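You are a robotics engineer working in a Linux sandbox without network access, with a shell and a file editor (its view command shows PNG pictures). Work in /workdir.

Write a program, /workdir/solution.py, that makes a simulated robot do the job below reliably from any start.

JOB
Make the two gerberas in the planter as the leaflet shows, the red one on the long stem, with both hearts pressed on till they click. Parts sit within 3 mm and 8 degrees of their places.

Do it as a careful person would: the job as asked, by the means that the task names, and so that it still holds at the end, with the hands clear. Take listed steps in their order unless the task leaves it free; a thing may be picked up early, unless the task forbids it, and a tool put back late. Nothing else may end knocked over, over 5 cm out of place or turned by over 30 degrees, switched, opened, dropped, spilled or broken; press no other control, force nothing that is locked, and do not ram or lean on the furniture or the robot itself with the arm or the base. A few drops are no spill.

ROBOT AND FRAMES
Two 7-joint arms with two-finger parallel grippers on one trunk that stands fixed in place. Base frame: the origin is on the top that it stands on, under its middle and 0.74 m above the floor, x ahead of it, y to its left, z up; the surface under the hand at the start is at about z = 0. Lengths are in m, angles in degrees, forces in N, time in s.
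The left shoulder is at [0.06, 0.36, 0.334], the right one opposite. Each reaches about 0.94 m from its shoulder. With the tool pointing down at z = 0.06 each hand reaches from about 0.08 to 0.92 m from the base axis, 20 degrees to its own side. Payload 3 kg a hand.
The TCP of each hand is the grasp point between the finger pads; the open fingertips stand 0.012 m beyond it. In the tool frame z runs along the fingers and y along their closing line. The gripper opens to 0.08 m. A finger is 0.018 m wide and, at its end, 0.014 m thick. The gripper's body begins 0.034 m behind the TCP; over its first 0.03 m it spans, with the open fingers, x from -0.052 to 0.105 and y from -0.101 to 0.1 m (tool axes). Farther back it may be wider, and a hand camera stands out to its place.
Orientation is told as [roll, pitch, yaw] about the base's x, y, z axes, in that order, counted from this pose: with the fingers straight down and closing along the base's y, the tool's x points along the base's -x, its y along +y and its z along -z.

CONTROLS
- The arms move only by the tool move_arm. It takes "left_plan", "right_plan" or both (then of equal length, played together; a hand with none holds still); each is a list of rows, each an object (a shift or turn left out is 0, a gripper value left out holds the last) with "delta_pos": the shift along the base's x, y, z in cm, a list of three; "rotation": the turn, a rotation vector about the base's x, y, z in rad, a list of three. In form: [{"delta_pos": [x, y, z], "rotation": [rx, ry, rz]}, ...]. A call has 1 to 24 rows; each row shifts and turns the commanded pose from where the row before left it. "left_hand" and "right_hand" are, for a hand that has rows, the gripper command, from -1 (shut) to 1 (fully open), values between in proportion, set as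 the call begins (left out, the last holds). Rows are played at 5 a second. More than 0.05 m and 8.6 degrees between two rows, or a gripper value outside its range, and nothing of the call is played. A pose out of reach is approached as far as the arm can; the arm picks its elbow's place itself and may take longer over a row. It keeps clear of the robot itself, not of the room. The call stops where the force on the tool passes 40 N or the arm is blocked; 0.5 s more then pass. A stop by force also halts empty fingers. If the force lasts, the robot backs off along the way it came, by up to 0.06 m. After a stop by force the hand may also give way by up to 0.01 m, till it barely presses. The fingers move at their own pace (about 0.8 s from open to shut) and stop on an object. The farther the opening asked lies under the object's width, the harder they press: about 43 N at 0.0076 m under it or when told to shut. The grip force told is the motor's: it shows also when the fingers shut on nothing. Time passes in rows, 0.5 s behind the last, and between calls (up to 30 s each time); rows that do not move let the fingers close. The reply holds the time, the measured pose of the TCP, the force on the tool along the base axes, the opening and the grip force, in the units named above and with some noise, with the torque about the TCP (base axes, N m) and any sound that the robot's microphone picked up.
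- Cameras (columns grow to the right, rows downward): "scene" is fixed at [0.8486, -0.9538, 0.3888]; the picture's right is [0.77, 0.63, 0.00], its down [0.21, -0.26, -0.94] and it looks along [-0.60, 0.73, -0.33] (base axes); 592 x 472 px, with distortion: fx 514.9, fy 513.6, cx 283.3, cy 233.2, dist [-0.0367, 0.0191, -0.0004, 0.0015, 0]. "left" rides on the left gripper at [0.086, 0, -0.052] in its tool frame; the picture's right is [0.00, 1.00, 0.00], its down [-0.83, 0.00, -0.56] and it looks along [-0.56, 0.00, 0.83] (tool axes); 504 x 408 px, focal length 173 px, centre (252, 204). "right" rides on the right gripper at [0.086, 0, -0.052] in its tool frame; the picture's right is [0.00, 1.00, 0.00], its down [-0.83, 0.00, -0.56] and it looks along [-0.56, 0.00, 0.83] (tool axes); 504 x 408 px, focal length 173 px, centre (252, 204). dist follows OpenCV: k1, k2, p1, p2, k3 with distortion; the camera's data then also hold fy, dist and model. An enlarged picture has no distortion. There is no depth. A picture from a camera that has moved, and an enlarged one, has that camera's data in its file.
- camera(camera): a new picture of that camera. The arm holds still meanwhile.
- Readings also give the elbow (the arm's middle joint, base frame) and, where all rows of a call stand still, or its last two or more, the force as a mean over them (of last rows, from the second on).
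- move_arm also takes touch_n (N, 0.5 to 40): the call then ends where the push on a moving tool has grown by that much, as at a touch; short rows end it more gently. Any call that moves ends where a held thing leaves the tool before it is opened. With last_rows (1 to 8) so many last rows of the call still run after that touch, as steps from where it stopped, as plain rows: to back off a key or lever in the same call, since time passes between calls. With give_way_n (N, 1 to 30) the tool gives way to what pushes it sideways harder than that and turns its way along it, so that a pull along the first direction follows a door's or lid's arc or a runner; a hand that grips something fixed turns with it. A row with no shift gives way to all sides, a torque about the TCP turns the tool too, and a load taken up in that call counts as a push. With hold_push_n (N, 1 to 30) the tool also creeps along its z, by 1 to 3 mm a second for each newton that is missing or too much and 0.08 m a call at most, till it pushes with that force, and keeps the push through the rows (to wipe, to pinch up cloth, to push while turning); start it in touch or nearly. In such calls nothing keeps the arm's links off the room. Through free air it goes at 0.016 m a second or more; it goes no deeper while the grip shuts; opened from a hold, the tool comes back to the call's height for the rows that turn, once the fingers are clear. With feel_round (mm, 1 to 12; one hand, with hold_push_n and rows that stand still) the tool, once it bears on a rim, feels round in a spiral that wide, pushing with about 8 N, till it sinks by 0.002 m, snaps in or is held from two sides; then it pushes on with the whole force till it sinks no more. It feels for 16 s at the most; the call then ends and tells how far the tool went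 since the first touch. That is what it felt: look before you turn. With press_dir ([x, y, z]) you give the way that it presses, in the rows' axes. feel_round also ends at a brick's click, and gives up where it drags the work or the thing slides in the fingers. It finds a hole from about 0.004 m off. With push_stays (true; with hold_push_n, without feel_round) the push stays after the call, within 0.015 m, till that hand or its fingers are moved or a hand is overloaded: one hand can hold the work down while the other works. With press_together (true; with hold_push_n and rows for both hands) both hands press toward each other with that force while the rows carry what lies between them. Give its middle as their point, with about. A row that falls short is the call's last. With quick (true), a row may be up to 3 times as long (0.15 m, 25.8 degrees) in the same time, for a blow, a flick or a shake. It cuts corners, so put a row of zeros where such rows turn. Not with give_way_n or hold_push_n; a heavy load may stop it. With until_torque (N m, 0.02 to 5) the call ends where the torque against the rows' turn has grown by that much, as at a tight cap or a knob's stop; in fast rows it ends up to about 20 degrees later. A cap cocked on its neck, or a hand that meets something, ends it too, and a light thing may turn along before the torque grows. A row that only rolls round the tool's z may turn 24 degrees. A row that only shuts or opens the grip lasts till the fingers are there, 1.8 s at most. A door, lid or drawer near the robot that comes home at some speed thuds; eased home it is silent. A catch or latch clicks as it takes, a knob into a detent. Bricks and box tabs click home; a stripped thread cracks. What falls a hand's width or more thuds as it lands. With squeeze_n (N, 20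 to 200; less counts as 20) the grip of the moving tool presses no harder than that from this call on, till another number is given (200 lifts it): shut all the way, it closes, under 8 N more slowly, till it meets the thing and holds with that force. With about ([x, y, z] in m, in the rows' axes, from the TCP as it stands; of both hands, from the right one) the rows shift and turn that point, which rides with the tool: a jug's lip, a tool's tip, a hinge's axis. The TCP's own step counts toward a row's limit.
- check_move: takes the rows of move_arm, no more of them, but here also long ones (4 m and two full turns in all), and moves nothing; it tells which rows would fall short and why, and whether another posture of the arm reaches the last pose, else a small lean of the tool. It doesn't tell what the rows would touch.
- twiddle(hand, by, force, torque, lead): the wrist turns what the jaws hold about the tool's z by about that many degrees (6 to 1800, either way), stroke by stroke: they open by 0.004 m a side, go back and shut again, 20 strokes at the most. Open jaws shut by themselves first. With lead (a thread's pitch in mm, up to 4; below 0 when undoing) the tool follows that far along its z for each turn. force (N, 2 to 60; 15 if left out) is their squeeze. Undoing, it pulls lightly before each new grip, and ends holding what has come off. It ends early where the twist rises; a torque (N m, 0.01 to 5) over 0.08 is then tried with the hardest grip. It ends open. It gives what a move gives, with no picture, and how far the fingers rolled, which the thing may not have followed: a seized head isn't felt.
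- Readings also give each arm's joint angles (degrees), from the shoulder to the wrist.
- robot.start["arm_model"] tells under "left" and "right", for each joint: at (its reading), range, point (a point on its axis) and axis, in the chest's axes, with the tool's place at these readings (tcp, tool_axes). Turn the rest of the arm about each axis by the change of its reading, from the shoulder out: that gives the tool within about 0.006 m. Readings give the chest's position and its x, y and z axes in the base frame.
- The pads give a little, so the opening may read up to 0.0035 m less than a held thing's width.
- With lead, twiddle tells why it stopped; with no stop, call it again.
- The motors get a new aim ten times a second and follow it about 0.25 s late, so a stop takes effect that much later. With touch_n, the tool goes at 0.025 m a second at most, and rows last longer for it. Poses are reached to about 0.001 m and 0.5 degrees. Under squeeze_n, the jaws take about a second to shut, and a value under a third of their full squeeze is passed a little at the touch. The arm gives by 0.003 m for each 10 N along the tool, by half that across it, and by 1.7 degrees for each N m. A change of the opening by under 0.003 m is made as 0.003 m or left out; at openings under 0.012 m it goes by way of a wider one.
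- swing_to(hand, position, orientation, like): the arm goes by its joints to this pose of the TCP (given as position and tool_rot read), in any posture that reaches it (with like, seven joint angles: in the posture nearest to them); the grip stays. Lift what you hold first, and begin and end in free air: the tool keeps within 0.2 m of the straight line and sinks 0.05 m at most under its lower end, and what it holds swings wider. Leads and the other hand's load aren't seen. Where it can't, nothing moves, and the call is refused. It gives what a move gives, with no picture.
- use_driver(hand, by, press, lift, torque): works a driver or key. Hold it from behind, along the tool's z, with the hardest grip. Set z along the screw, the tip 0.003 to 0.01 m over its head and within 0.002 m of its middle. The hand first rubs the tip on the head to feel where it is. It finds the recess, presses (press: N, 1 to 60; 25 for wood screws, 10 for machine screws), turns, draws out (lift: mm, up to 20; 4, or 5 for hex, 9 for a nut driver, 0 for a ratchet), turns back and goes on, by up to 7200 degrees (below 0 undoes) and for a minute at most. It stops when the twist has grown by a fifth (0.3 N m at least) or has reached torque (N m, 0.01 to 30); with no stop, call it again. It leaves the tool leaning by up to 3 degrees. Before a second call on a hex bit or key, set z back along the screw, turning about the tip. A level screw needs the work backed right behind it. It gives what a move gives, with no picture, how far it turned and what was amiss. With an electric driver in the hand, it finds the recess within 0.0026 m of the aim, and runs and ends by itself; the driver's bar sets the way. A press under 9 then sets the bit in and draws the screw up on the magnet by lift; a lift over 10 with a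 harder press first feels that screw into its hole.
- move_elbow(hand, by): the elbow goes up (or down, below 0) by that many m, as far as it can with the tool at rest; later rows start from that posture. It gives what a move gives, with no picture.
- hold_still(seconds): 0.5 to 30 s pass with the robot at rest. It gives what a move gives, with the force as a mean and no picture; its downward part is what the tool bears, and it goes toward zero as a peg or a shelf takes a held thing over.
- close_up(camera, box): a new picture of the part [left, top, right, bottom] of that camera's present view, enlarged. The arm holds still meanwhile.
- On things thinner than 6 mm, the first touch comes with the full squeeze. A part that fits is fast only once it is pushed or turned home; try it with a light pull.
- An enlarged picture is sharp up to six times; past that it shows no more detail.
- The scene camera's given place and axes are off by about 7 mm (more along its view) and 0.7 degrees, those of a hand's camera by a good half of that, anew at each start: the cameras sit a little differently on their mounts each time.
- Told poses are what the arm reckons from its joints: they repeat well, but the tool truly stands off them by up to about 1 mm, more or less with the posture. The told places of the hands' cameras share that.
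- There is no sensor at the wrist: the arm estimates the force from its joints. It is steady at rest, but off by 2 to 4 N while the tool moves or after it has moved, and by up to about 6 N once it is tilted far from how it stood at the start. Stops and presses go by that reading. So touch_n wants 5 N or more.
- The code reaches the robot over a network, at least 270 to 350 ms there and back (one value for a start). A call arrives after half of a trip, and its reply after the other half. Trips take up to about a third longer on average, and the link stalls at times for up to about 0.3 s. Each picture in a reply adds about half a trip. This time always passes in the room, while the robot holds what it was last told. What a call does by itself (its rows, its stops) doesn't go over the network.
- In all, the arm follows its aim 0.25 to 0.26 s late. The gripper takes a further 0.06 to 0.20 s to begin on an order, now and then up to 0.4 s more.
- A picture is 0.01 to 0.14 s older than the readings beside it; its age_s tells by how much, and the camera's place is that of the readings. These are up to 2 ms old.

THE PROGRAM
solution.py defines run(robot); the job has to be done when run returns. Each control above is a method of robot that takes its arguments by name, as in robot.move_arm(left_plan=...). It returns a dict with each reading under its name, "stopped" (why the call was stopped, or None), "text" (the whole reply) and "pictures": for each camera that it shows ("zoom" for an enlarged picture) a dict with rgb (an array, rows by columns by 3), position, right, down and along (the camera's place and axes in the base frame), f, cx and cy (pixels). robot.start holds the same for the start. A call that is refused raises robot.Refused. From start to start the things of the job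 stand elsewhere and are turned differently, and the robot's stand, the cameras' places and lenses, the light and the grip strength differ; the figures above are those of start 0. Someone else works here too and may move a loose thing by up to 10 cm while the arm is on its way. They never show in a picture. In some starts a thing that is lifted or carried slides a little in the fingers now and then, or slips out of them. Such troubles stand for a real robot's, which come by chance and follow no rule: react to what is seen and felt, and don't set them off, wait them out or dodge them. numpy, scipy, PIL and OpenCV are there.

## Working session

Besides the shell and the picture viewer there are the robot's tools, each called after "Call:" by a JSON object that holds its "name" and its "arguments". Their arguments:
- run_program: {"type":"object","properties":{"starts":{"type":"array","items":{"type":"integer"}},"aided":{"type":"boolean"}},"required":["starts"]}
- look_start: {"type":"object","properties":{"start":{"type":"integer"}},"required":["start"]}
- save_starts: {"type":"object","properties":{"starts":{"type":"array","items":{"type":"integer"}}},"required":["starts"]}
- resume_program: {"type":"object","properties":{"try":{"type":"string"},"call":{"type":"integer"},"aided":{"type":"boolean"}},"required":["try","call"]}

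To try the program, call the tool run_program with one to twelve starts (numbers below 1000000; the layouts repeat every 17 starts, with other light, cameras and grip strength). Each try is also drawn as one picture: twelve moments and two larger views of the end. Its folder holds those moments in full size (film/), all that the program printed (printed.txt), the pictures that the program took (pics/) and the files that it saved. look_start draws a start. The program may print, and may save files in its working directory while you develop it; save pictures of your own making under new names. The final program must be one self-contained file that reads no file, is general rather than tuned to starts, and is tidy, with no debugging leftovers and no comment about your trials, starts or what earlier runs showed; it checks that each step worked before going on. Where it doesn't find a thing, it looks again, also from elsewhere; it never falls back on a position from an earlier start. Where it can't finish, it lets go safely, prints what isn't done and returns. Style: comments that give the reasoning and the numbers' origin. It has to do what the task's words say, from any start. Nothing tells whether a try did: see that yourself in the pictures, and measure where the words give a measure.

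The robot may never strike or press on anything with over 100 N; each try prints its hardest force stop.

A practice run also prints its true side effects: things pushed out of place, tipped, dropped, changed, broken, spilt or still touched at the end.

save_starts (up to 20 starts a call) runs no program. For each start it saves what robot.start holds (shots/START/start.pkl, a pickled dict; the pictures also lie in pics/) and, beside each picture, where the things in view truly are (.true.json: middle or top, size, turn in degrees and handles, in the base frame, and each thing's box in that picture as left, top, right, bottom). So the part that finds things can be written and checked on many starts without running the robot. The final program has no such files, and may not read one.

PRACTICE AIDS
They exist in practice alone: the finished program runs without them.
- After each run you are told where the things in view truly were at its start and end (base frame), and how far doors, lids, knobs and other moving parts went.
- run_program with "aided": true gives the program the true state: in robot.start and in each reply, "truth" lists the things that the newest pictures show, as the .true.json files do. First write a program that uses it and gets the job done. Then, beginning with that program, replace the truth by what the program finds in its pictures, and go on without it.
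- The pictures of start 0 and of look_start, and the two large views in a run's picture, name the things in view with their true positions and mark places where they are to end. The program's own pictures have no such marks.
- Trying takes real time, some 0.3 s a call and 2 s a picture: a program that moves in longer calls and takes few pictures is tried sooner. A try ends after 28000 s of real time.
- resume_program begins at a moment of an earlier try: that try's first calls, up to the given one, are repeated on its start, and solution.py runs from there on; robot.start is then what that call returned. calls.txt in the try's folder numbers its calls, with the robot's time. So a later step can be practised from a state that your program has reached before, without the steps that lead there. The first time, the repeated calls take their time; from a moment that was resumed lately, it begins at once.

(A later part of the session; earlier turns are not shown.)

```bash
cd /workdir; cat src/b_plan.py
```

```text
# ---------------------------------------------------------------- the things

# Sizes as the kit measures in enlarged pictures; width is what the fingers close on.
Kind = namedtuple("Kind", "name colour radius height width")
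SHORT_STEM = Kind("short stem", "green", 0.0085, 0.131, 0.006)
LONG_STEM = Kind("long stem", "green", 0.0085, 0.166, 0.006)
SEPAL = Kind("sepal ring", "green", 0.0265, 0.011, 0.019)
LARGE_YELLOW = Kind("large yellow ring", "yellow", 0.0455, 0.011, 0.019)
LARGE_RED = Kind("large red ring", "red", 0.0455, 0.011, 0.019)
SMALL_YELLOW = Kind("small yellow ring", "yellow", 0.0325, 0.011, 0.019)
SMALL_RED = Kind("small red ring", "red", 0.0325, 0.011, 0.019)
HEART = Kind("heart", "brown", 0.0142, 0.014, 0.028)
STEMS = (SHORT_STEM, LONG_STEM)
COLOURS = ("yellow", "red")
# The leaflet's steps, each for the yellow and then the red flower: the hand then meets less in its way.
STEPS = (STEMS, (SEPAL, SEPAL), (LARGE_YELLOW, LARGE_RED), (SMALL_YELLOW, SMALL_RED), (HEART, HEART))

PLANTER = np.array([0.214, 0.074, 0.052])
BLOCK = np.array([0.17, 0.06, 0.03])
SOCKET_DEPTH = 0.032
PIN = 0.041             # a stem's thin end above its collar, which takes the rings and the heart
LEAFLET_WIDTH, LEAFLET_HEIGHT, LEAFLET_DEPTH = 0.42, 0.265, 0.19
LEAFLET_LEAN = np.radians(30)
STORE_FRONT, STORE_HEIGHT = 0.09, 0.11      # the strip along the wall, behind the leaflet's line, where tape and pens are kept


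class Part:
    """A part of the kit: the middle of its top, and the way that its top faces."""

    def __init__(self, kind, point, axis=UP):
        self.kind, self.point, self.axis = kind, np.array(point, float), np.array(axis, float)

    def foot(self):
        return self.point - self.axis * self.kind.height

    def middle(self):
        return self.point - self.axis * self.kind.height / 2

    def distance(self, points):
        if self.kind in STEMS:
            return to_rod(points, self.foot(), self.point, 0.007)
        return to_drum(points, self.foot(), self.kind.radius, self.kind.height, self.axis)

    def balls(self):
        if self.kind in STEMS:
            return [(*p, 0.009) for p in np.linspace(self.foot() + 0.008 * self.axis, self.point, 9)]
        rim = np.array([heading(a)[:2] for a in np.arange(10) * np.pi / 5]) @ across(self.axis)
        return [(*p, 0.009) for p in self.foot() + 0.005 * self.axis + rim * (self.kind.radius - 0.008)]


def as_gripped(kind, pitch):
    """Where a standing part is to lie in the tool's axes, for a tool at this pitch."""
    axis = np.array([np.sin(pitch), 0, -np.cos(pitch)])
    if kind in STEMS:
        return Part(kind, 0.018 * axis, axis)       # the pads then lie wholly on the pin and leave the collar in view
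    # The fingers' lowest corner stays just over the table or the 4 mm of petals. A leaning finger
    # is shifted, so that its 18 mm wide end crosses the part's axis nearer to that corner.
    lowest = 0.0025 if kind is HEART else 0.0048
    inset = 0.009 - 0.0045 * min(abs(pitch) / 0.45, 1)
    crossing = np.array([np.sign(pitch) * (inset - 0.009), 0, 0.012])
    return Part(kind, crossing + axis * (kind.height - lowest - inset * abs(np.sin(pitch))), axis)


class Room:
    """What stands on the table, as far as it is known."""

    def __init__(self):
        self.leaflet = None     # middle of its lower edge, the way to the wall, half its width
        self.planter = None     # middle of its top, yaw
        self.block = None
        self.parts = []
        self.floor = 0.0        # the height to keep above

    def to_leaflet(self, points):
        """Distance to the leaflet, its prop and the strip along the wall."""
        middle, back, half = self.leaflet
        p = points - middle
        face = p[..., 2] * np.sin(LEAFLET_LEAN) - p @ back * np.cos(LEAFLET_LEAN)
        sheet = np.maximum.reduce([face, p[..., 2] - LEAFLET_HEIGHT, abs(p @ np.cross(UP, back)) - half]) - 0.004
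        return np.minimum(sheet, np.maximum(STORE_FRONT - p @ back, p[..., 2] - STORE_HEIGHT))

    def to_wall(self, points):
        """Distance to the wall behind the leaflet, which may stand 7 degrees askew to it."""
        middle, back, _ = self.leaflet
        p = points - middle
        return LEAFLET_DEPTH - p @ back - 0.12 * abs(p @ np.cross(UP, back))

    def distance(self, points, skip=()):
        found = [to_mast(points), self.to_leaflet(points)]
        for box, size in ((self.planter, PLANTER), (self.block, BLOCK)):
            if box is not None and not any(box is other for other in skip):
                found.append(to_box(points, level(box[0]) + UP * size[2] / 2, turn(2, box[1]), size / 2))
        found += [part.distance(points) for part in self.parts if not any(part is other for other in skip)]
        return np.minimum.reduce(found)


# ---------------------------------------------------------------- planning

AMPLE = 0.03            # a gap that covers swing_to's landing up to 5 degrees off the posture asked
SCANT = 0.002           # the least gap at a place that has been measured from close by
PLAY = 0.08             # joints keep this far (4.5 degrees) off their stops, lest the arm swing its elbow to help them
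YAWS = np.radians(np.arange(0, 360, 5))

# axes: the ways that the tool may be turned. places and aside give, for such axes, the TCP places that
# must be and one that had better be clear. scene: what gaps() has to know.
Route = namedtuple("Route", "axes places aside scene")
Posture = namedtuple("Posture", "worth gap q axes")


def between_balls(points, radii, others, other_radii):
    """For each ball, the gap to the nearest of some other balls (leading dimensions broadcast)."""
    square = dot(points, points)[..., None] + dot(others, others)[..., None, :]
    square = square - 2 * points @ np.swapaxes(others, -1, -2)
    return (np.sqrt(np.maximum(square, 0)) - other_radii).min(-1) - radii


def gaps(room, hand, q, load=(), skip=(), opening=None, other_q=None, low=False):
    """The least gap between an arm in postures q and everything else.

    Without other_q, only that of the other arm counts which can't be turned away.
    With low, the fingers and their load may come down to the table."""
    arm, other = hand.arm, hand.other.arm
    balls, radii, link = arm.balls(q, hand.opening if opening is None else opening, load)
    b, r, k = balls[..., link >= 2, :], radii[link >= 2], link[link >= 2]
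    # The wall can't be nearer than the shoulders' own room for turning.
    slack = max(0.2 - min(room.to_wall(arm.shoulder), room.to_wall(other.shoulder)), 0)
    gap = np.minimum.reduce([
        room.distance(b, skip), room.to_wall(b) + slack, b[..., 2] - room.floor + low * (k >= 7),
        to_plinth(b, arm.shoulder), to_plinth(b, other.shoulder)]) - r
    # The guard is no solid thing, so a third of the gap will do there; it leaves the load alone.
    guard = np.minimum(to_guard(b, arm.shoulder), to_guard(b, other.shoulder)) - r
    gap = np.minimum(gap, np.where((k >= 5) & (k <= 7), 3 * guard, 1))
    # Between the arms the guard wants some 13 mm.
    if other_q is None:
        gap = np.minimum(gap, to_rod(b, other.shoulder - 0.2 * UP, other.shoulder, 0.085) - r)
    else:
        gap = np.minimum(gap, between_balls(b, r, *other.balls(other_q, 0.08)[:2]) - 0.013)
    own = between_balls(b[..., k >= 5, :], r[k >= 5], balls[..., link <= 1, :], radii[link <= 1])
    # The arm may shift its elbow a little as it sees fit, so the links round it need 1 cm more.
    return np.minimum((gap - 0.01 * (k <= 3)).min(-1), own.min(-1))


def postures(room, hand, route):
    """Postures for following a route, the best first; but none near a pose in which this step has gone wrong."""
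    steep = route.axes[:, 2, 2].max() < -0.5
    swivels = np.radians([0, -15, 15, -30, 30, -50, 50] if steep else np.arange(-180, 180, 20))
    axes, swivel = np.repeat(route.axes, len(swivels), 0), np.tile(swivels, len(route.axes))
    places = np.array([np.broadcast_to(place, (len(axes), 3)) for place in route.places(axes)])
    q, free = hand.arm.solve(places[0], axes, swivel)
    ok = free > PLAY
    for place, turned in hand.shunned:
        ok &= (np.linalg.norm(places[-1] - place, axis=1) > 0.03) | (np.linalg.norm(axes - turned, axis=(1, 2)) > 0.2)
    if not ok.any():
        return []
    q, axes, swivel, free = [q[ok]], axes[ok], swivel[ok], free[ok]
    for shift in np.diff(places[:, ok], axis=0):
        moved, play = hand.arm.track(q[-1], shift)
        q, free = q + [moved], np.minimum(free, play)
    q = np.array(q)
    gap = np.where(free > PLAY, gaps(room, hand, q, low=True, **route.scene).min(0), -1)
    # With its elbow high, the arm has the most room.
    sag = abs(swivel) + 0.7 * abs(q[-1, :, 4]) if steep else 4 * (0.65 - hand.arm.frames(q[-1])[3][0][:, 2])
    worth = (np.minimum(gap, AMPLE) + 0.1 * np.minimum(gap, 0.06) + 0.03 * np.minimum(free, 0.3)
             - 0.008 * sag - 0.0005 * abs(q[0, :, 6] - hand.q[6]))
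    if route.aside:
        extra, free = hand.arm.track(q[0], route.aside(axes) - places[0, ok])
        worth += 0.4 * np.clip(gaps(room, hand, extra, low=True, **route.scene), 0, 0.02) * (free > PLAY)
    return [Posture(worth[i], gap[i], q[:, i], axes[i]) for i in np.argsort(-worth) if gap[i] > SCANT]


def high_stations(arm, rolls):
    """Postures with the tool pointing down from above the flowers, all round the shoulder."""
    stations = []
    for angle in np.radians(np.arange(-150, 151, 25)):
        ring = level(arm.shoulder) + np.array([r * heading(angle) + z * UP for r in (0.36, 0.52) for z in (0.3, 0.45)])
        solved, free = arm.solve(ring, tool_axes(angle), np.zeros(1))
        stations += [np.append(q[:6], q7) for q in solved[free > PLAY] for q7 in rolls]
    return np.array(stations)


def joint_path(room, hand, goal, **scene):
    """Postures that lead to the goal by straight moves of the joints, or None.

    The direct move is tried first; else the shortest way over stations: above both ends, high above
    the table, and with some joints moved sooner than others. Only the legs that the search asks for are checked."""
    arm, start = hand.arm, hand.q
    scene = dict(scene, other_q=hand.other.q)
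    stations = [start, goal]
    for q in (start, goal):
        tcp, axes = arm.frames(q)[6]
        ups = np.array([way * height for way in (UP, -axes[:, 2]) for height in (0.06, 0.13, 0.24)])
        for solved, free in (arm.solve(tcp + ups[:, None], axes, np.array([-0.5, 0, 0.5])), arm.track(q + np.zeros((6, 1)), ups)):
            stations += list(solved[free > PLAY])
    uneven = start + (goal - start) * np.random.default_rng(0).random((60, 7))
    stations = np.vstack([stations, high_stations(arm, (start[6], goal[6])), uneven])
    own_gap = gaps(room, hand, stations, **scene)
    for margin in (AMPLE, 0.018, 0.008):
        keep = np.flatnonzero((own_gap > margin) | (np.arange(len(stations)) < 2))
        nodes, need = stations[keep], np.minimum(own_gap[keep] - 0.003, margin)
        cost = np.linalg.norm((nodes[:, None] - nodes) * [1, 1, 0.7, 0.7, 0.4, 0.4, 0.2], axis=-1) + 0.3
        checked = set()
        for _ in range(300):
            length, before = dijkstra(cost, indices=1, return_predecessors=True)
            if not np.isfinite(length[0]):
                break
            way = [0]
            while way[-1] != 1:
                way.append(before[way[-1]])
            for i, j in zip(way, way[1:]):
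                if (i, j) not in checked:
                    line = np.linspace(nodes[i], nodes[j], int(abs(nodes[i] - nodes[j]).max() / 0.04) + 2)
                    # A tight end excuses a tight gap only near itself.
                    travel = np.linspace(0, cost[i, j] - 0.3, len(line))
                    least = np.minimum(np.minimum(need[i] + 0.04 * travel, need[j] + 0.04 * travel[::-1]), margin)
                    if (gaps(room, hand, line, **scene) < least).any():
                        cost[i, j] = cost[j, i] = 0         # 0 means no leg
                        break
                    checked.add((i, j))
            else:
                return nodes[way[1:]]
    return None


def arms_apart(hand, q, theirs):
    """For each ball of an arm in postures q, its gap to the other arm in any of its postures."""
    others, other_radii, link = hand.other.arm.balls(theirs)
    others, other_radii = others[:, link >= 2].reshape(-1, 3), np.tile(other_radii[link >= 2], len(theirs))
    return between_balls(*hand.arm.balls(q, 0.08)[:2], others, other_radii)


def in_its_sweep(hand, q):
    """Whether an arm in postures q is within 4 cm of where the other shoulder (0.13 m wide of its axis) turns."""
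    balls, radii, _ = hand.arm.balls(q, 0.08)
    shoulder = hand.other.arm.shoulder
    return (to_rod(balls, shoulder - 0.05 * UP, shoulder + 0.1 * UP, 0.13) - radii).min(-1) < 0.04


def held_high(q1, q7=0.0):
    """The arm raised over its shoulder, with the tool pointing down from 0.76 m: above all the work."""
    return np.array([q1, -0.15, 0, 1.0, 0, np.pi - 0.85, q7])


def rest_postures(room, hand, keep_clear):
    """Postures in which an idle arm waits, best first, with their gaps to the other arm's postures.
    What matters most is that the wide shoulder turns its narrow side to the work."""
    q = np.array([held_high(q1) for q1 in np.radians(np.arange(-130, 131, 10))])
    free = gaps(room, hand, q, other_q=hand.other.q, opening=0.08)
    each = arms_apart(hand, q, keep_clear)
    # The shoulder (the first 8 balls) can't get far away; the rest of the arm should.
    worth = (np.minimum(each.min(1), 0.05) + 0.2 * np.minimum(each[:, 8:].min(1), 0.15) + 0.3 * np.minimum(free, 0.05)
             - 0.004 * abs(q[:, 0] - hand.q[0]))
    return [(q[i], each[i].min()) for i in np.argsort(-worth) if free[i] > 0.01]
```

```bash
cd /workdir; cat src/c_fit.py src/d_hand.py
```

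```text
# ---------------------------------------------------------------- measuring by outlines

class View:
    """A picture with its camera: the eye's place, and right, down and along as columns."""

    def __init__(self, picture, eye, axes):
        self.rgb = np.asarray(picture["rgb"])
        self.eye, self.axes = eye, axes
        # The camera's data count from the picture's corner; here a pixel's middle is a whole number.
        self.f, self.middle = picture["f"], np.array([picture["cx"], picture["cy"]], float) - 0.5
        self.size = np.array(self.rgb.shape[1::-1])
        self.edge_maps = {}

    def pixels(self, points):
        local = (points - self.eye) @ self.axes
        return local[..., :2] / np.maximum(local[..., 2:], 1e-3) * self.f + self.middle

    def rays(self, pixels):
        flat = (np.asarray(pixels, float) - self.middle) / self.f
        return unit(np.concatenate([flat, np.ones_like(flat[..., :1])], -1) @ self.axes.T)

    def at_height(self, pixels, z):
        rays = self.rays(pixels)
        return self.eye + rays * ((z - self.eye[2]) / np.minimum(rays[..., 2:], -1e-3))

    def scale(self, point):
        """Pixels to the metre at a point, or amid several."""
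        return self.f / max(np.mean((point - self.eye) @ self.axes[:, 2]), 0.02)

    def edges(self, blur):
        """Edge direction as cosine and sine of twice its angle, weighted by how the edge stands out
        from its surroundings. Light, shade and which side is the brighter then don't matter."""
        blur = round(max(blur, 1.0) * 2) / 2
        if blur not in self.edge_maps:
            image = cv2.GaussianBlur(np.log(self.rgb.astype(np.float32) + 20), (0, 0), blur)
            dx, dy = (cv2.Sobel(image, cv2.CV_32F, i, 1 - i) * (blur / 8) for i in (1, 0))
            xx, yy, xy = (dx * dx).sum(2), (dy * dy).sum(2), (dx * dy).sum(2)
            # Steps of under about 3 % are grain.
            usual = 0.5 * (xx + yy) + cv2.GaussianBlur(xx + yy, (0, 0), 2.5 * blur) + 0.012 ** 2
            self.edge_maps[blur] = np.dstack([xx - yy, 2 * xy]) / usual[..., None]
        return self.edge_maps[blur]


class Outline:
    """Edges of a round thing, with heights counted from a point on its axis.

    arcs: (radius, height, from, to, weight), in degrees from the side that faces the camera;
    sides: (radius, height, radius, height, weight), the two flanks between two circles;
    rough: how far the true edges stray from these; leaning: whether the thing may stand askew."""

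    def __init__(self, arcs, sides=(), rough=0.00015, leaning=False):
        self.arcs, self.sides, self.rough, self.leaning = list(arcs), list(sides), rough, leaning

    def drawn(self, view, point, axis):
        """Pixels along the edges, and their weighted normals in the form that View.edges has. Poses may be arrays."""
        toward = view.eye - point
        toward = toward - axis * dot(toward, axis)[..., None]
        frame = np.stack([unit(toward), np.cross(axis, unit(toward)), axis + 0 * toward], -2)
        points, tangents, weights = [], [], []
        for radius, height, first, last, weight in self.arcs:
            a = np.radians(np.arange(first + 5, last, 10))
            points.append(np.c_[radius * np.cos(a), radius * np.sin(a), height + 0 * a])
            tangents.append(np.c_[-np.sin(a), np.cos(a), 0 * a])
            weights.append(np.full(len(a), weight / len(a)))
        for r0, h0, r1, h1, weight in self.sides:
            # Flanks show only where the camera stands to the side of the thing.
            cos = min(max(r0, r1) / max(np.linalg.norm(toward, axis=-1).mean(), 1e-6), 1.0)
            for sin in (-np.sqrt(1 - cos * cos), np.sqrt(1 - cos * cos)):
                a, b = np.array([r0 * cos, r0 * sin, h0]), np.array([r1 * cos, r1 * sin, h1])
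                points.append(np.linspace(a, b, 10))
                tangents.append(np.tile(unit(b - a), (10, 1)))
                weights.append(np.full(10, weight / 20 * (cos < 0.7)))
        points, weights = point[..., None, :] + np.concatenate(points) @ frame, np.concatenate(weights)
        pixels = view.pixels(points)
        tx, ty = np.moveaxis(unit(view.pixels(points + 1e-4 * np.concatenate(tangents) @ frame) - pixels), -1, 0)
        return pixels, np.stack([ty * ty - tx * tx, -2 * tx * ty], -1) * (weights / weights.sum())[:, None]

    def match(self, view, point, axis, slack=0.0):
        """How well the picture bears the outline out there: about 0 for not at all, 1 for wholly."""
        pixels, normals = self.drawn(view, point, axis)
        edges, where = view.edges(max(self.rough, slack) * view.scale(point)), np.moveaxis(pixels, -1, 0)[::-1]
        return sum(dot(map_coordinates(edges[..., k], where, order=1), normals[..., k]) for k in (0, 1))

    def search(self, view, point, axis, reach):
        """The best match within reach across the line of sight: the ray to it, and how good it is."""
        pixels, normals = self.drawn(view, point, axis)
        scale = view.scale(point)
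        n = int(min(reach * scale, 200)) + 2
        edges = np.pad(view.edges(max(self.rough, 0.0003) * scale), ((n, n), (n, n), (0, 0)))
        score = np.zeros((2 * n + 1, 2 * n + 1), np.float32)
        for (u, v), normal in zip(np.round(pixels).astype(int), normals.astype(np.float32)):
            if 0 <= u < view.size[0] and 0 <= v < view.size[1]:
                score += edges[v:v + 2 * n + 1, u:u + 2 * n + 1] @ normal
        v, u = np.unravel_index(np.argmax(score), score.shape)
        return view.rays(view.pixels(point) + [u - n, v - n]), float(score[v, u])

    def polish(self, views, point, axis, shifts, leans=()):
        """The best match in all views near a pose, free along the given shifts and about the given
        axes of lean. Their lengths are the first steps, in m and rad."""
        shifts, leans = np.reshape(shifts, (-1, 3)), np.reshape(leans, (-1, 3))

        def pose(x):
            return point + x[:len(shifts)] @ shifts, unit(axis + np.cross(x[len(shifts):] @ leans, axis))

        def misfit(x):
            lean = x[len(shifts):]
            return 0.001 * lean @ lean - np.mean([self.match(view, *pose(x)) for view in views])

        n = len(shifts) + len(leans)
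        best = minimize(misfit, np.zeros(n), method="Nelder-Mead",
                        options=dict(initial_simplex=np.vstack([np.zeros(n), np.eye(n)]), xatol=0.03, fatol=1e-3))
        return (*pose(best.x), -best.fun)

    def sight(self, view, point, axis, reach):
        """The ray to the thing's reference point, to a fraction of a pixel, and the match."""
        ray, _ = self.search(view, point, axis, reach)
        point = view.eye + ray * ((point - view.eye) @ axis / (ray @ axis))
        point, _, match = self.polish([view], point, axis, 0.0002 * across(axis), 0.005 * across(axis) if self.leaning else ())
        return unit(point - view.eye), match


def meeting_point(eyes, rays, height, doubt):
    """The point nearest to some rays (each good to 0.2 mm), at a height known within the doubt."""
    rows = [np.eye(3) - np.outer(ray, ray) for ray in rays]
    a = np.vstack(rows + [UP * 0.0002 / doubt])
    b = np.concatenate([row @ eye for row, eye in zip(rows, eyes)] + [[height * 0.0002 / doubt]])
    point = np.linalg.lstsq(a, b, rcond=None)[0]
    return point, max(np.linalg.norm(row @ (point - eye)) for row, eye in zip(rows, eyes))


# Outlines, with radii and heights as fitted to enlarged pictures. Hub: 19 mm wide, a 6.4 mm hole and
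# 0.5 mm chamfers. Heart: a fluted drum under a prickly dome. Socket: a brass funnel.
HUB_OUTLINE = Outline([(0.0095, -0.0005, -110, 110, 0.7), (0.009, 0, 0, 360, 0.7), (0.0032, -0.0005, 0, 360, 1),
                       (0.0037, 0, 110, 250, 0.2), (0.0095, -0.009, -70, 70, 0.2)])
HEART_OUTLINE = Outline([(0.014, -0.014, -90, 90, 1), (0.0133, -0.003, 100, 260, 0.6)],
                        [(0.014, -0.013, 0.014, -0.007, 0.3)], rough=0.0007)
SOCKET_OUTLINE = Outline([(0.0079, -0.0003, 0, 360, 1), (0.0058, 0, 0, 360, 0.5), (0.0043, -0.0018, 0, 360, 1)])


def pin_outline(rings=0):
    """A stem's tip and pin, with its collar or the topmost of so many rings."""
    bare = PIN - rings * SEPAL.height
    below = (0.009 if rings else 0.0085, -bare, -140, 140, 1)
    return Outline([(0.0018, 0, 0, 360, 0.6), (0.003, -0.0018, 110, 250, 0.4), below],
                   [(0.003, 0.001 - bare, 0.003, -0.0018, 0.4 + 15 * bare)], leaning=True)


def stem_outline(kind):
    """A whole stem from its tip, with the shaft and the chamfered foot."""
    pin, foot = pin_outline(), -kind.height
    return Outline(pin.arcs + [(0.004, foot + 0.0017, -90, 90, 0.7), (0.0032, foot, -60, 60, 0.3)],
                   pin.sides + [(0.004, foot + 0.002, 0.004, foot + 0.03, 1), (0.004, foot + 0.03, 0.004, -0.06, 0.7)])


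def outline_of(kind):
    return pin_outline() if kind in STEMS else HEART_OUTLINE if kind is HEART else HUB_OUTLINE


# ---------------------------------------------------------------- one arm, hand and camera

CAMERA = np.array([0.086, 0, -0.052])                       # in the tool's axes, as drawn
CAMERA_AXES = np.array([[0, 1, 0], [-0.8267, 0, -0.5626], [-0.5626, 0, 0.8267]]).T


class Trouble(Exception):
    """A step did not work out; what was begun has to be taken up anew."""


class Refusal(Trouble):
    """The robot would not do as it was told, and nothing has moved."""


class Lost(Trouble):
    """A thing is not where it was last seen."""


class Slipped(Lost):
    """A part has dropped out of the fingers."""


class Hand:
    """Commands to one arm. The readings are shared with the other hand."""

    def __init__(self, robot, name, readings):
        self.robot, self.name, self.readings = robot, name, readings
        self.arm = Arm(name, robot.start)
        self.lens = robot.start["pictures"][name]
        self.other = None
        self.mount = np.zeros(6)        # how the camera sits off its drawn place: shift and turn, in its axes
        self.calibrated = False
        self.held = None                # the part in the fingers, in the tool's axes
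        self.bias = 0                   # what to add to where its outline seems to be
        self.askew = False              # whether it has shown not to sit there as it should
        self.strain = np.zeros(3)       # how far the arm's aim lies beyond the tool, which bears on something
        self.sounds = ""
        self.shunned = []               # places and axes of the tool at which the present step has gone wrong

    @property
    def tcp(self):
        return np.array(self.readings[self.name + "_position"])

    @property
    def axes(self):
        return Rotation.from_euler("xyz", self.readings[self.name + "_tool_rot"], degrees=True).as_matrix() @ TOOL_DOWN

    @property
    def q(self):
        return np.radians(self.readings[self.name + "_joint angles"]) * self.arm.sign

    @property
    def opening(self):
        return self.readings[self.name + "_width"]

    @property
    def force(self):
        return np.array(self.readings[self.name + "_wrist_force"])

    def load(self):
        return self.held.balls() if self.held else ()

    def carried(self, part=None):
        """The held part, or another that is given in the tool's axes, in the base frame."""
        part = part or self.held
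        return Part(part.kind, self.tcp + self.axes @ part.point, self.axes @ part.axis)

    def call(self, control, **arguments):
        try:
            reply = getattr(self.robot, control)(**arguments)
        except self.robot.Refused as refusal:
            raise Refusal(f"{control} was refused: {refusal}") from None
        self.readings.update((key, reply[key]) for key in reply.keys() & self.readings.keys())
        self.sounds += str(reply.get("heard", ""))
        if self.held and ("left the tool" in str(reply.get("stopped")) or not self.holds(self.held.kind)):
            kind, self.held, self.strain = self.held.kind, None, np.zeros(3)
            raise Slipped(f"the {kind.name} has slipped out of the fingers")
        return reply

    def rows(self, shift, spin=np.zeros(3), step=0.03):
        n = int(np.clip(np.ceil(max(np.linalg.norm(shift) / step, np.linalg.norm(spin) / 0.1)), 1, 24))
        return {self.name + "_plan": [{"delta_pos": (100 * shift / n).tolist(), "rotation": (spin / n).tolist()}] * n}

    def push(self, shift, force):
        """Move slowly against something, until the push has grown by the force. Tells whether the tool bears on it."""
        aim = self.tcp + self.strain + shift
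        stopped = self.call("move_arm", touch_n=force, **self.rows(shift, step=0.002))["stopped"]
        self.strain = np.zeros(3) if stopped else aim - self.tcp
        return bool(stopped) or self.strain[2] < -0.0012

    def go(self, tcp, axes=None, wary=False):
        """Move straight through free air; a wary move ends at a touch."""
        for _ in range(2):
            spin = np.zeros(3) if axes is None else Rotation.from_matrix(axes @ self.axes.T).as_rotvec()
            rows, self.strain = self.rows(tcp - self.tcp - self.strain, spin), np.zeros(3)
            stopped = self.call("move_arm", **rows, **(dict(touch_n=10) if wary else {}))["stopped"]
            if stopped:
                break
            if np.linalg.norm(tcp - self.tcp) < 0.003:
                return
        raise Trouble(f"the {self.name} hand did not get there: {stopped or 'out of reach'}")

    def rise(self, height):
        self.go(self.tcp + height * UP)

    def settle(self, place, spot=np.zeros(3)):
        """Bring a spot that rides with the tool within 0.7 mm of a place; the joints don't move by much less."""
        for _ in range(4):
            miss = place - self.tcp - self.axes @ spot
            if np.linalg.norm(miss) < 0.0007:
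                return
            self.go(self.tcp + miss)

    def can_go(self, *places):
        """Whether the robot's own guard against meeting itself lets the hand go straight from place to place."""
        rows = [row for shift in np.diff([self.tcp, *places], axis=0) for row in self.rows(shift)[self.name + "_plan"]]
        return not any("fall short" in key for key in self.call("check_move", **{self.name + "_plan": rows[:24]}))

    def swing(self, goal):
        """Move the joints straight to a posture, in legs short enough for swing_to's own limits."""
        self.strain = np.zeros(3)
        legs = int(np.ceil((abs(goal - self.q) / [0.8, 0.7, 0.9, 0.9, 1.2, 1.0, 2.2]).max()))
        for q in np.linspace(self.q, goal, legs + 1)[1:]:
            tcp, axes = self.arm.frames(q)[6]
            try:
                reply = self.call(
                    "swing_to", hand=self.name, position=tcp.tolist(), like=np.degrees(q * self.arm.sign).tolist(),
                    orientation=Rotation.from_matrix(axes @ TOOL_DOWN).as_euler("xyz", degrees=True).tolist())
            except Refusal:
                reply = self.trace(q)
            if reply["stopped"] or np.linalg.norm(tcp - self.tcp) > 0.01:
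                raise Trouble(f"the {self.name} arm's swing was stopped: {reply['stopped']}")

    def trace(self, goal):
        """The same way in rows, which may pass nearer to the other arm than swing_to does."""
        tcp, axes = self.arm.frames(np.linspace(self.q, goal, 25))[6]
        spins = Rotation.from_matrix(axes[1:] @ np.swapaxes(axes[:-1], 1, 2)).as_rotvec()
        plan = {self.name + "_plan": [{"delta_pos": (100 * shift).tolist(), "rotation": spin.tolist()}
                                      for shift, spin in zip(np.diff(tcp, axis=0), spins)]}
        if any("fall short" in key for key in self.call("check_move", **plan)):
            raise Trouble(f"the {self.name} arm would meet the robot itself")
        return self.call("move_arm", **plan)

    def grip(self, opening):
        self.call("move_arm", **{self.name + "_plan": [{}], self.name + "_hand": opening / 0.04 - 1})

    def holds(self, kind):
        """The pads give, so the opening reads up to 3.5 mm under the width."""
        return -0.0036 < self.opening - kind.width < 0.003

    def let_go(self, opening):
        self.held = None
        self.grip(opening)

    def clicked(self):
        return "snap" in self.sounds or "click" in self.sounds

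    def shun(self, tcp, axes):
        self.shunned.append((tcp, axes))

    def seated(self, eye, axes):
        """The camera's true place and axes, from those that it has as drawn."""
        return eye + axes @ self.mount[:3], axes @ Rotation.from_rotvec(self.mount[3:]).as_matrix()

    def seen_through(self, picture):
        """A picture that this camera has just taken."""
        axes = np.column_stack([picture["right"], picture["down"], picture["along"]])
        return View(picture, *self.seated(self.tcp + axes @ (CAMERA @ CAMERA_AXES), axes))

    def look(self):
        return self.seen_through(self.call("camera", camera=self.name)["pictures"][self.name])

    def look_closely(self, places):
        """The whole picture at four times the size, with the detail filled in where these places are."""
        whole = self.look()
        width, height = whole.size
        rgb = cv2.resize(whole.rgb, None, fx=4, fy=4, interpolation=cv2.INTER_CUBIC)
        tiles, counts = np.unique(np.floor(whole.pixels(places) / whole.size * 4).astype(int), axis=0, return_counts=True)
        for (i, j), count in zip(tiles, counts):
            if 0 <= i < 4 and 0 <= j < 4 and count > 0.01 * len(places):
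                box = (np.array([i, j, i + 1, j + 1]) * np.tile(whole.size, 2) / 4).tolist()
                tile = self.call("close_up", camera=self.name, box=box)["pictures"]["zoom"]["rgb"]
                area = rgb[j * height:(j + 1) * height, i * width:(i + 1) * width]
                # Each picture has its own exposure.
                gain = np.median(area, (0, 1)) / np.maximum(np.median(tile, (0, 1)), 1)
                area[:] = np.clip(cv2.resize(np.asarray(tile), (width, height)) * gain, 0, 255)
        cx, cy = 4 * (whole.middle + 0.5)
        return View(dict(rgb=rgb, f=4 * whole.f, cx=cx, cy=cy), whole.eye, whole.axes)

    def look_at(self, points, margin):
        """An enlarged picture that holds these points with a margin round them."""
        right, down, along = (self.axes @ CAMERA_AXES).T
        whole = self.seen_through(dict(self.lens, right=right, down=down, along=along))
        points = np.reshape(points, (-1, 3))
        pixels, margin = whole.pixels(points), margin * max(map(whole.scale, points))
        # Six times is the most that shows more detail.
        half = whole.size * np.clip(((np.ptp(pixels, axis=0) / 2 + margin) / whole.size).max(), 1 / 12, 1 / 2)
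        middle = np.clip((pixels.min(0) + pixels.max(0)) / 2, half, whole.size - half)
        box = np.r_[middle - half, middle + half].tolist()
        return self.seen_through(self.call("close_up", camera=self.name, box=box)["pictures"]["zoom"])

    def sighted(self, expected, flat):
        """A part between the fingers as the camera shows it, both in the tool's axes.
        One view can't tell depth, so the part is taken to have moved only square to the direction flat."""
        part = self.carried(expected)
        view = (self.look_at([part.point, part.point - 0.06 * part.axis], 0.015) if part.kind in STEMS
                else self.look_at(part.point, part.kind.width + 0.003))
        ray, match = outline_of(part.kind).sight(view, part.point, part.axis, 0.008)
        if match < 0.3:
            self.askew = True
            raise Trouble(f"the {part.kind.name} is not between the fingers as it should be")
        flat = self.axes @ flat
        point = view.eye + ray * ((part.point - view.eye) @ flat / (ray @ flat))
        return Part(part.kind, (point - self.tcp) @ self.axes, expected.axis)

    def remeasure(self):
        """Find how the held part sits now. Its weight may have drawn it down along its axis,
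        and a stem that has met something may have swung about the closing line, which the pads hold least."""
        held, part = self.held, self.carried()
        if held.kind not in STEMS:
            seen = self.sighted(Part(held.kind, held.point - self.bias, held.axis), np.cross(CLOSING, held.axis))
            held.point += held.axis * ((seen.point + self.bias - held.point) @ held.axis)
            return
        outline, whole = stem_outline(held.kind), self.look_at([part.point, part.foot() - 0.03 * part.axis], 0.015)
        length = held.point @ held.axis
        pivot, lengths = held.point - length * held.axis, length + np.arange(-0.03, 0.005, 0.0005)[:, None]
        options = []
        for swing in np.radians(np.arange(-16, 16.1, 0.5) if self.askew else [0]):
            axis = turn(1, swing) @ held.axis
            tips = self.tcp + (pivot + lengths * axis) @ self.axes.T
            scores = outline.match(whole, tips, self.axes @ axis) - 0.3 * abs(swing)
            options.append((scores.max(), Part(held.kind, tips[scores.argmax()], self.axes @ axis)))
        part = max(options, key=lambda option: option[0])[1]
        views = [self.look_at([part.point, part.point - 0.06 * part.axis], 0.015), self.look_at(part.foot(), 0.03)]
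        # The camera can't tell a shift towards itself from a lean, so the stem is taken to stay between the pads.
        shifts = 0.0003 * np.array([part.axis, self.axes[:, 1]])
        point, axis, _ = outline.polish(views, part.point, part.axis, shifts, 0.003 * across(part.axis))
        self.held = Part(held.kind, (point - self.tcp) @ self.axes, axis @ self.axes)
```

```bash
cd /workdir; cat src/e_find.py
```

```text
# ---------------------------------------------------------------- finding things from high above

CELL = 0.002
GRID = np.moveaxis(np.mgrid[-0.2:0.95:CELL, -0.9:0.9:CELL, 0:1], 0, -1)[:, :, 0]      # all the table within reach
FELT = np.array([0.194, 0.054])             # the planter's green top, inside its frame
SOCKET_PITCH, HOLE_PITCH = 0.119, 0.1       # of the planter and of the block


def features(view):
    """Rays to a picture's SIFT features, and their descriptors."""
    grey = cv2.cvtColor(view.rgb, cv2.COLOR_RGB2GRAY)
    size = 1000 / view.size[0]
    grey = cv2.resize(grey, None, fx=size, fy=size, interpolation=cv2.INTER_AREA if size < 1 else cv2.INTER_CUBIC)
    spots, descriptors = cv2.SIFT_create(3000).detectAndCompute(grey, None)
    return view.rays((np.reshape([spot.pt for spot in spots], (-1, 2)) + 0.5) / size - 0.5), descriptors


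def stereo(one, two):
    """The places of features that two views share."""
    (a, ours), (b, theirs), base = features(one), features(two), two.eye - one.eye
    if min(len(a), len(b)) < 2:
        return np.zeros((0, 3))
    # Partners lie in one plane with both eyes, up to the cameras' errors of about 1.5 degrees.
    possible = (abs(unit(np.cross(a, base)) @ b.T) < 0.025).astype(np.uint8)
    pairs = [best[0] for best in cv2.BFMatcher().knnMatch(ours, theirs, 2, mask=possible)
             if len(best) == 2 and best[0].distance < 0.7 * best[1].distance]
    a, b = a[[pair.queryIdx for pair in pairs]], b[[pair.trainIdx for pair in pairs]]
    cos = dot(a, b)
    depth = (a @ base - cos * (b @ base)) / np.maximum(1 - cos * cos, 1e-6)
    return (one.eye + a * depth[:, None])[(depth > 0) & (cos < 0.996)]


def find_leaflet(pairs):
    """The leaflet, from pairs of views: most features lie on its print, in a plane of known lean."""
    points = np.vstack([stereo(*pair) for pair in pairs])
    points = points[(points[:, 2] > 0.015) & (points[:, 2] < LEAFLET_HEIGHT + 0.01) & (apart(points, 0) < 1.2)]
    if len(points) < 40:
        return None
    setback = points[:, 2] * np.tan(LEAFLET_LEAN)

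    def off(x):
        return points @ heading(x[0]) - setback - x[1]

    guess = max(((yaw, offset) for yaw in np.radians(np.arange(-120, 121, 3)) for offset in np.arange(0.1, 1, 0.008)),
                key=lambda x: (abs(off(x)) < 0.008).sum())
    yaw, offset = least_squares(off, guess, loss="cauchy", f_scale=0.004).x
    back = heading(yaw)
    along = points[abs(off((yaw, offset))) < 0.012] @ np.cross(UP, back)
    along = max((along[abs(along - middle) < LEAFLET_WIDTH / 2] for middle in along), key=len, default=along)
    if len(along) < 40:
        return None
    first, last = np.percentile(along, [1, 99])
    # Where the print hasn't all been seen, the rest of it may lie to either side.
    half = LEAFLET_WIDTH - 0.01 - (last - first) / 2
    return back * offset + np.cross(UP, back) * (first + last) / 2, back, half


def work_area(room, points):
    """Whether table places lie within the arms' reach and before the strip along the wall."""
    middle, back, _ = room.leaflet
    return ((points - middle) @ back < STORE_FRONT + 0.02) & (apart(points, 0) < 0.92)


class Chart:
    """A view with its colours counted from the table's own, which takes out the light's cast."""

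    def __init__(self, view, room):
        self.view = view
        self.free = work_area(room, GRID)
        # The leaflet has flowers and hearts printed on it.
        middle, back, half = room.leaflet
        slope = LEAFLET_HEIGHT * (UP + back * np.tan(LEAFLET_LEAN))
        self.cover(np.array([middle + up * slope + side * half * np.cross(UP, back) for up in (0.02, 1) for side in (-1, 1)]))
        table = self.sample(GRID[::5, ::5])[(self.free & (GRID[..., 0] > 0.1) & (apart(GRID, 0) < 0.6))[::5, ::5]]
        table = table[table.any(1)]
        self.white = np.median(np.log(table + 10.0), axis=0) if len(table) else np.full(3, np.log(200.0))

    def sample(self, points):
        pixels = self.view.pixels(points).astype(np.float32)
        return cv2.remap(self.view.rgb, pixels[..., 0], pixels[..., 1], cv2.INTER_LINEAR)

    def shows(self, colour, points):
        """Where a two-dimensional array of places has a colour. The limits lie midway between the
        things' logarithms of red over green, green over blue and brightness (given in brackets)."""
        r, g, b = np.moveaxis(np.log(self.sample(points) + 10.0) - self.white, -1, 0)
        warm, yellow, bright = r - g, g - b, np.maximum(r, g)
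        tests = {"red": [warm > 0.55],                                                          # (1.0, -0.1, 0)
                 "yellow": [yellow > 0.7, warm > -0.05, warm < 0.55, bright > -0.4],            # (0.2, 1.1, 0.1)
                 "green": [warm < -0.12, yellow > 0.03],                                        # (-0.3, 0.3, -0.5)
                 "brown": [warm > 0.05, warm < 0.55, yellow > 0, bright < -0.35],               # (0.2, 0.2, -0.7)
                 "wood": [warm > 0.1, warm < 0.4, yellow > 0.08, yellow < 0.4, bright > -0.6],  # (0.2, 0.2, -0.15)
                 "table": [abs(warm) < 0.1, abs(yellow) < 0.15, bright > -0.45]}
        return np.logical_and.reduce(tests[colour])

    def cover(self, corners):
        """Leave out what lies behind a convex thing with these corners."""
        flat = self.view.at_height(self.view.pixels(corners), 0.005)
        cells = np.clip((flat - GRID[0, 0])[:, 1::-1] / CELL, -9999, 9999).round().astype(np.int32)
        self.free = cv2.fillConvexPoly(self.free.astype(np.uint8), cv2.convexHull(cells), 0) > 0

    def cover_box(self, box, size):
        corners = np.array([(x, y, z) for x in (-0.5, 0.5) for y in (-0.5, 0.5) for z in (-1, 0)])
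        self.cover(box[0] + corners * (size + [0.008, 0.008, 0]) @ turn(2, box[1]).T)

    def cover_part(self, part):
        rim = np.array([heading(a) for a in np.arange(12) * np.pi / 6]) * (part.kind.radius + 0.004)
        self.cover(np.vstack([part.point + rim, part.foot() + rim]))

    def mask(self, colour, height):
        """Where the plane at a height shows a colour, but for what is covered."""
        points = GRID + height * UP
        eye = self.view.eye
        behind = ((eye + (points - eye) * (eye[2] - 0.005) / (eye[2] - height) - GRID[0, 0]) / CELL).astype(np.float32)
        free = cv2.remap(self.free.astype(np.uint8), behind[..., 1], behind[..., 0], cv2.INTER_NEAREST)
        return self.shows(colour, points) * free.astype(np.float32)

    def discs(self, kind, height):
        """(score, place) for the blobs of a kind's size and colour, with none of that colour round them."""
        radius = np.hypot(*np.mgrid[-30:31, -30:31]) * CELL - kind.radius
        score = contrast(self.mask(kind.colour, height), radius < -0.002, (radius > 0.003) & (radius < 0.012))
        # A sepal ring's leaves fill two thirds of their circle.
        score /= 0.65 if kind is SEPAL else 1
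        found = []
        while score.max() > 0.6:
            place = GRID.reshape(-1, 3)[score.argmax()]
            # Things on the floor beyond the table's edge have no table round them.
            round_it = place + (kind.radius + 0.015) * np.array([[heading(a) for a in np.arange(24) * np.pi / 12]])
            if height > 0.05 or self.shows("table", round_it).mean() > 0.4:
                found.append((score.max(), place))
            score[apart(GRID, place) < kind.radius + 0.01] = 0
        return found

    def oblong(self, colour, height, size, known):
        """Score, middle and yaw of the best rectangle of a colour.
        A half hidden one fits in many places, so the known place, if any, has a head start."""
        mask, best = self.mask(colour, height), (0, GRID[0, 0], known[1] if known else 0)
        offsets = np.moveaxis(np.mgrid[-56:57, -56:57], 0, -1) * CELL
        for step, count in ((10, 9), (1.5, 4)):
            for yaw in best[2] + np.radians(step) * np.arange(-count, count + 1):
                over = (abs(offsets @ turn(2, yaw)[:2, :2]) - size / 2).max(-1)
                score = contrast(mask, over < 0, (over > 0.002) & (over < 0.012))
                if known and abs(np.sin(yaw - known[1])) < 0.04:
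                    score += 0.08 * (apart(GRID, known[0]) < 0.004)
                best = max(best, (score.max(), GRID.reshape(-1, 3)[score.argmax()], yaw), key=lambda option: option[0])
        return best

    def stem(self, kind, feet):
        """For stems standing at these places: how green their length is, and how bare beyond their ends."""
        def green(heights):
            return self.shows("green", feet[:, None] + heights[:, None] * UP).mean(1)

        beyond = np.r_[np.linspace(0, 0.018, 6), kind.height + np.linspace(0.012, 0.035, 8)]
        return green(np.linspace(BLOCK[2] + 0.005, kind.height, 30)) - 0.5 * green(beyond)


def contrast(mask, inside, outside):
    return cv2.filter2D(mask, -1, inside / inside.sum() - outside / outside.sum(), borderType=cv2.BORDER_CONSTANT)


def find_box(charts, colour, height, size, known):
    """Middle and yaw of a box from the views that show it about as well as the best one, or None."""
    found = sorted((chart.oblong(colour, height, size, known) for chart in charts), key=lambda option: -option[0])
    score, middle, yaw = found[0]
    found = [option for option in found if option[0] > score - 0.1 and apart(option[1], middle) < 0.025]
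    if score < 0.5:
        return None
    return np.mean([option[1] for option in found], axis=0), np.angle(sum(np.exp(2j * option[2]) for option in found)) / 2


def find_stems(charts, block, kinds):
    """Stems of these kinds in the block's two holes, as far as they show."""
    near = np.mgrid[-0.014:0.0141:0.001, -0.014:0.0141:0.001, 0:1].reshape(3, -1).T
    found = {}
    for side in (-1, 1):
        feet = level(block[0]) + side * HOLE_PITCH / 2 * heading(block[1]) + near
        for kind in kinds:
            # Each view may be off by a few millimetres, so each finds its own best place.
            scores = [chart.stem(kind, feet) - 8 * apart(near, 0) for chart in charts]
            weights = np.array([max(score.max(), 0.01) ** 4 for score in scores])
            foot = np.average([feet[score.argmax()] for score in scores], axis=0, weights=weights)
            found[side, kind] = np.mean([score.max() for score in scores]), Part(kind, foot + kind.height * UP)
    options = [[found[key] for key in zip(sides, kinds)] for sides in ((-1, 1), (1, -1))]
    return [part for score, part in max(options, key=lambda option: sum(score for score, _ in option)) if score > 0.3]


def find_discs(charts, kind, count, foot=0.0):
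    """The best so many rings or hearts of a kind that lie at a height."""
    widest = foot + (0.007 if kind is HEART else 0.003)
    sightings = sorted((disc for chart in charts for disc in chart.discs(kind, widest)), key=lambda disc: -disc[0])
    parts = []
    while sightings and len(parts) < count:
        score, place = sightings[0]
        same = [p for s, p in sightings if s > score - 0.1 and apart(p, place) < 0.025]
        parts.append(Part(kind, np.mean(same, axis=0) + (foot + kind.height) * UP))
        sightings = [(s, p) for s, p in sightings if apart(p, place) > 0.025]
    return parts
```

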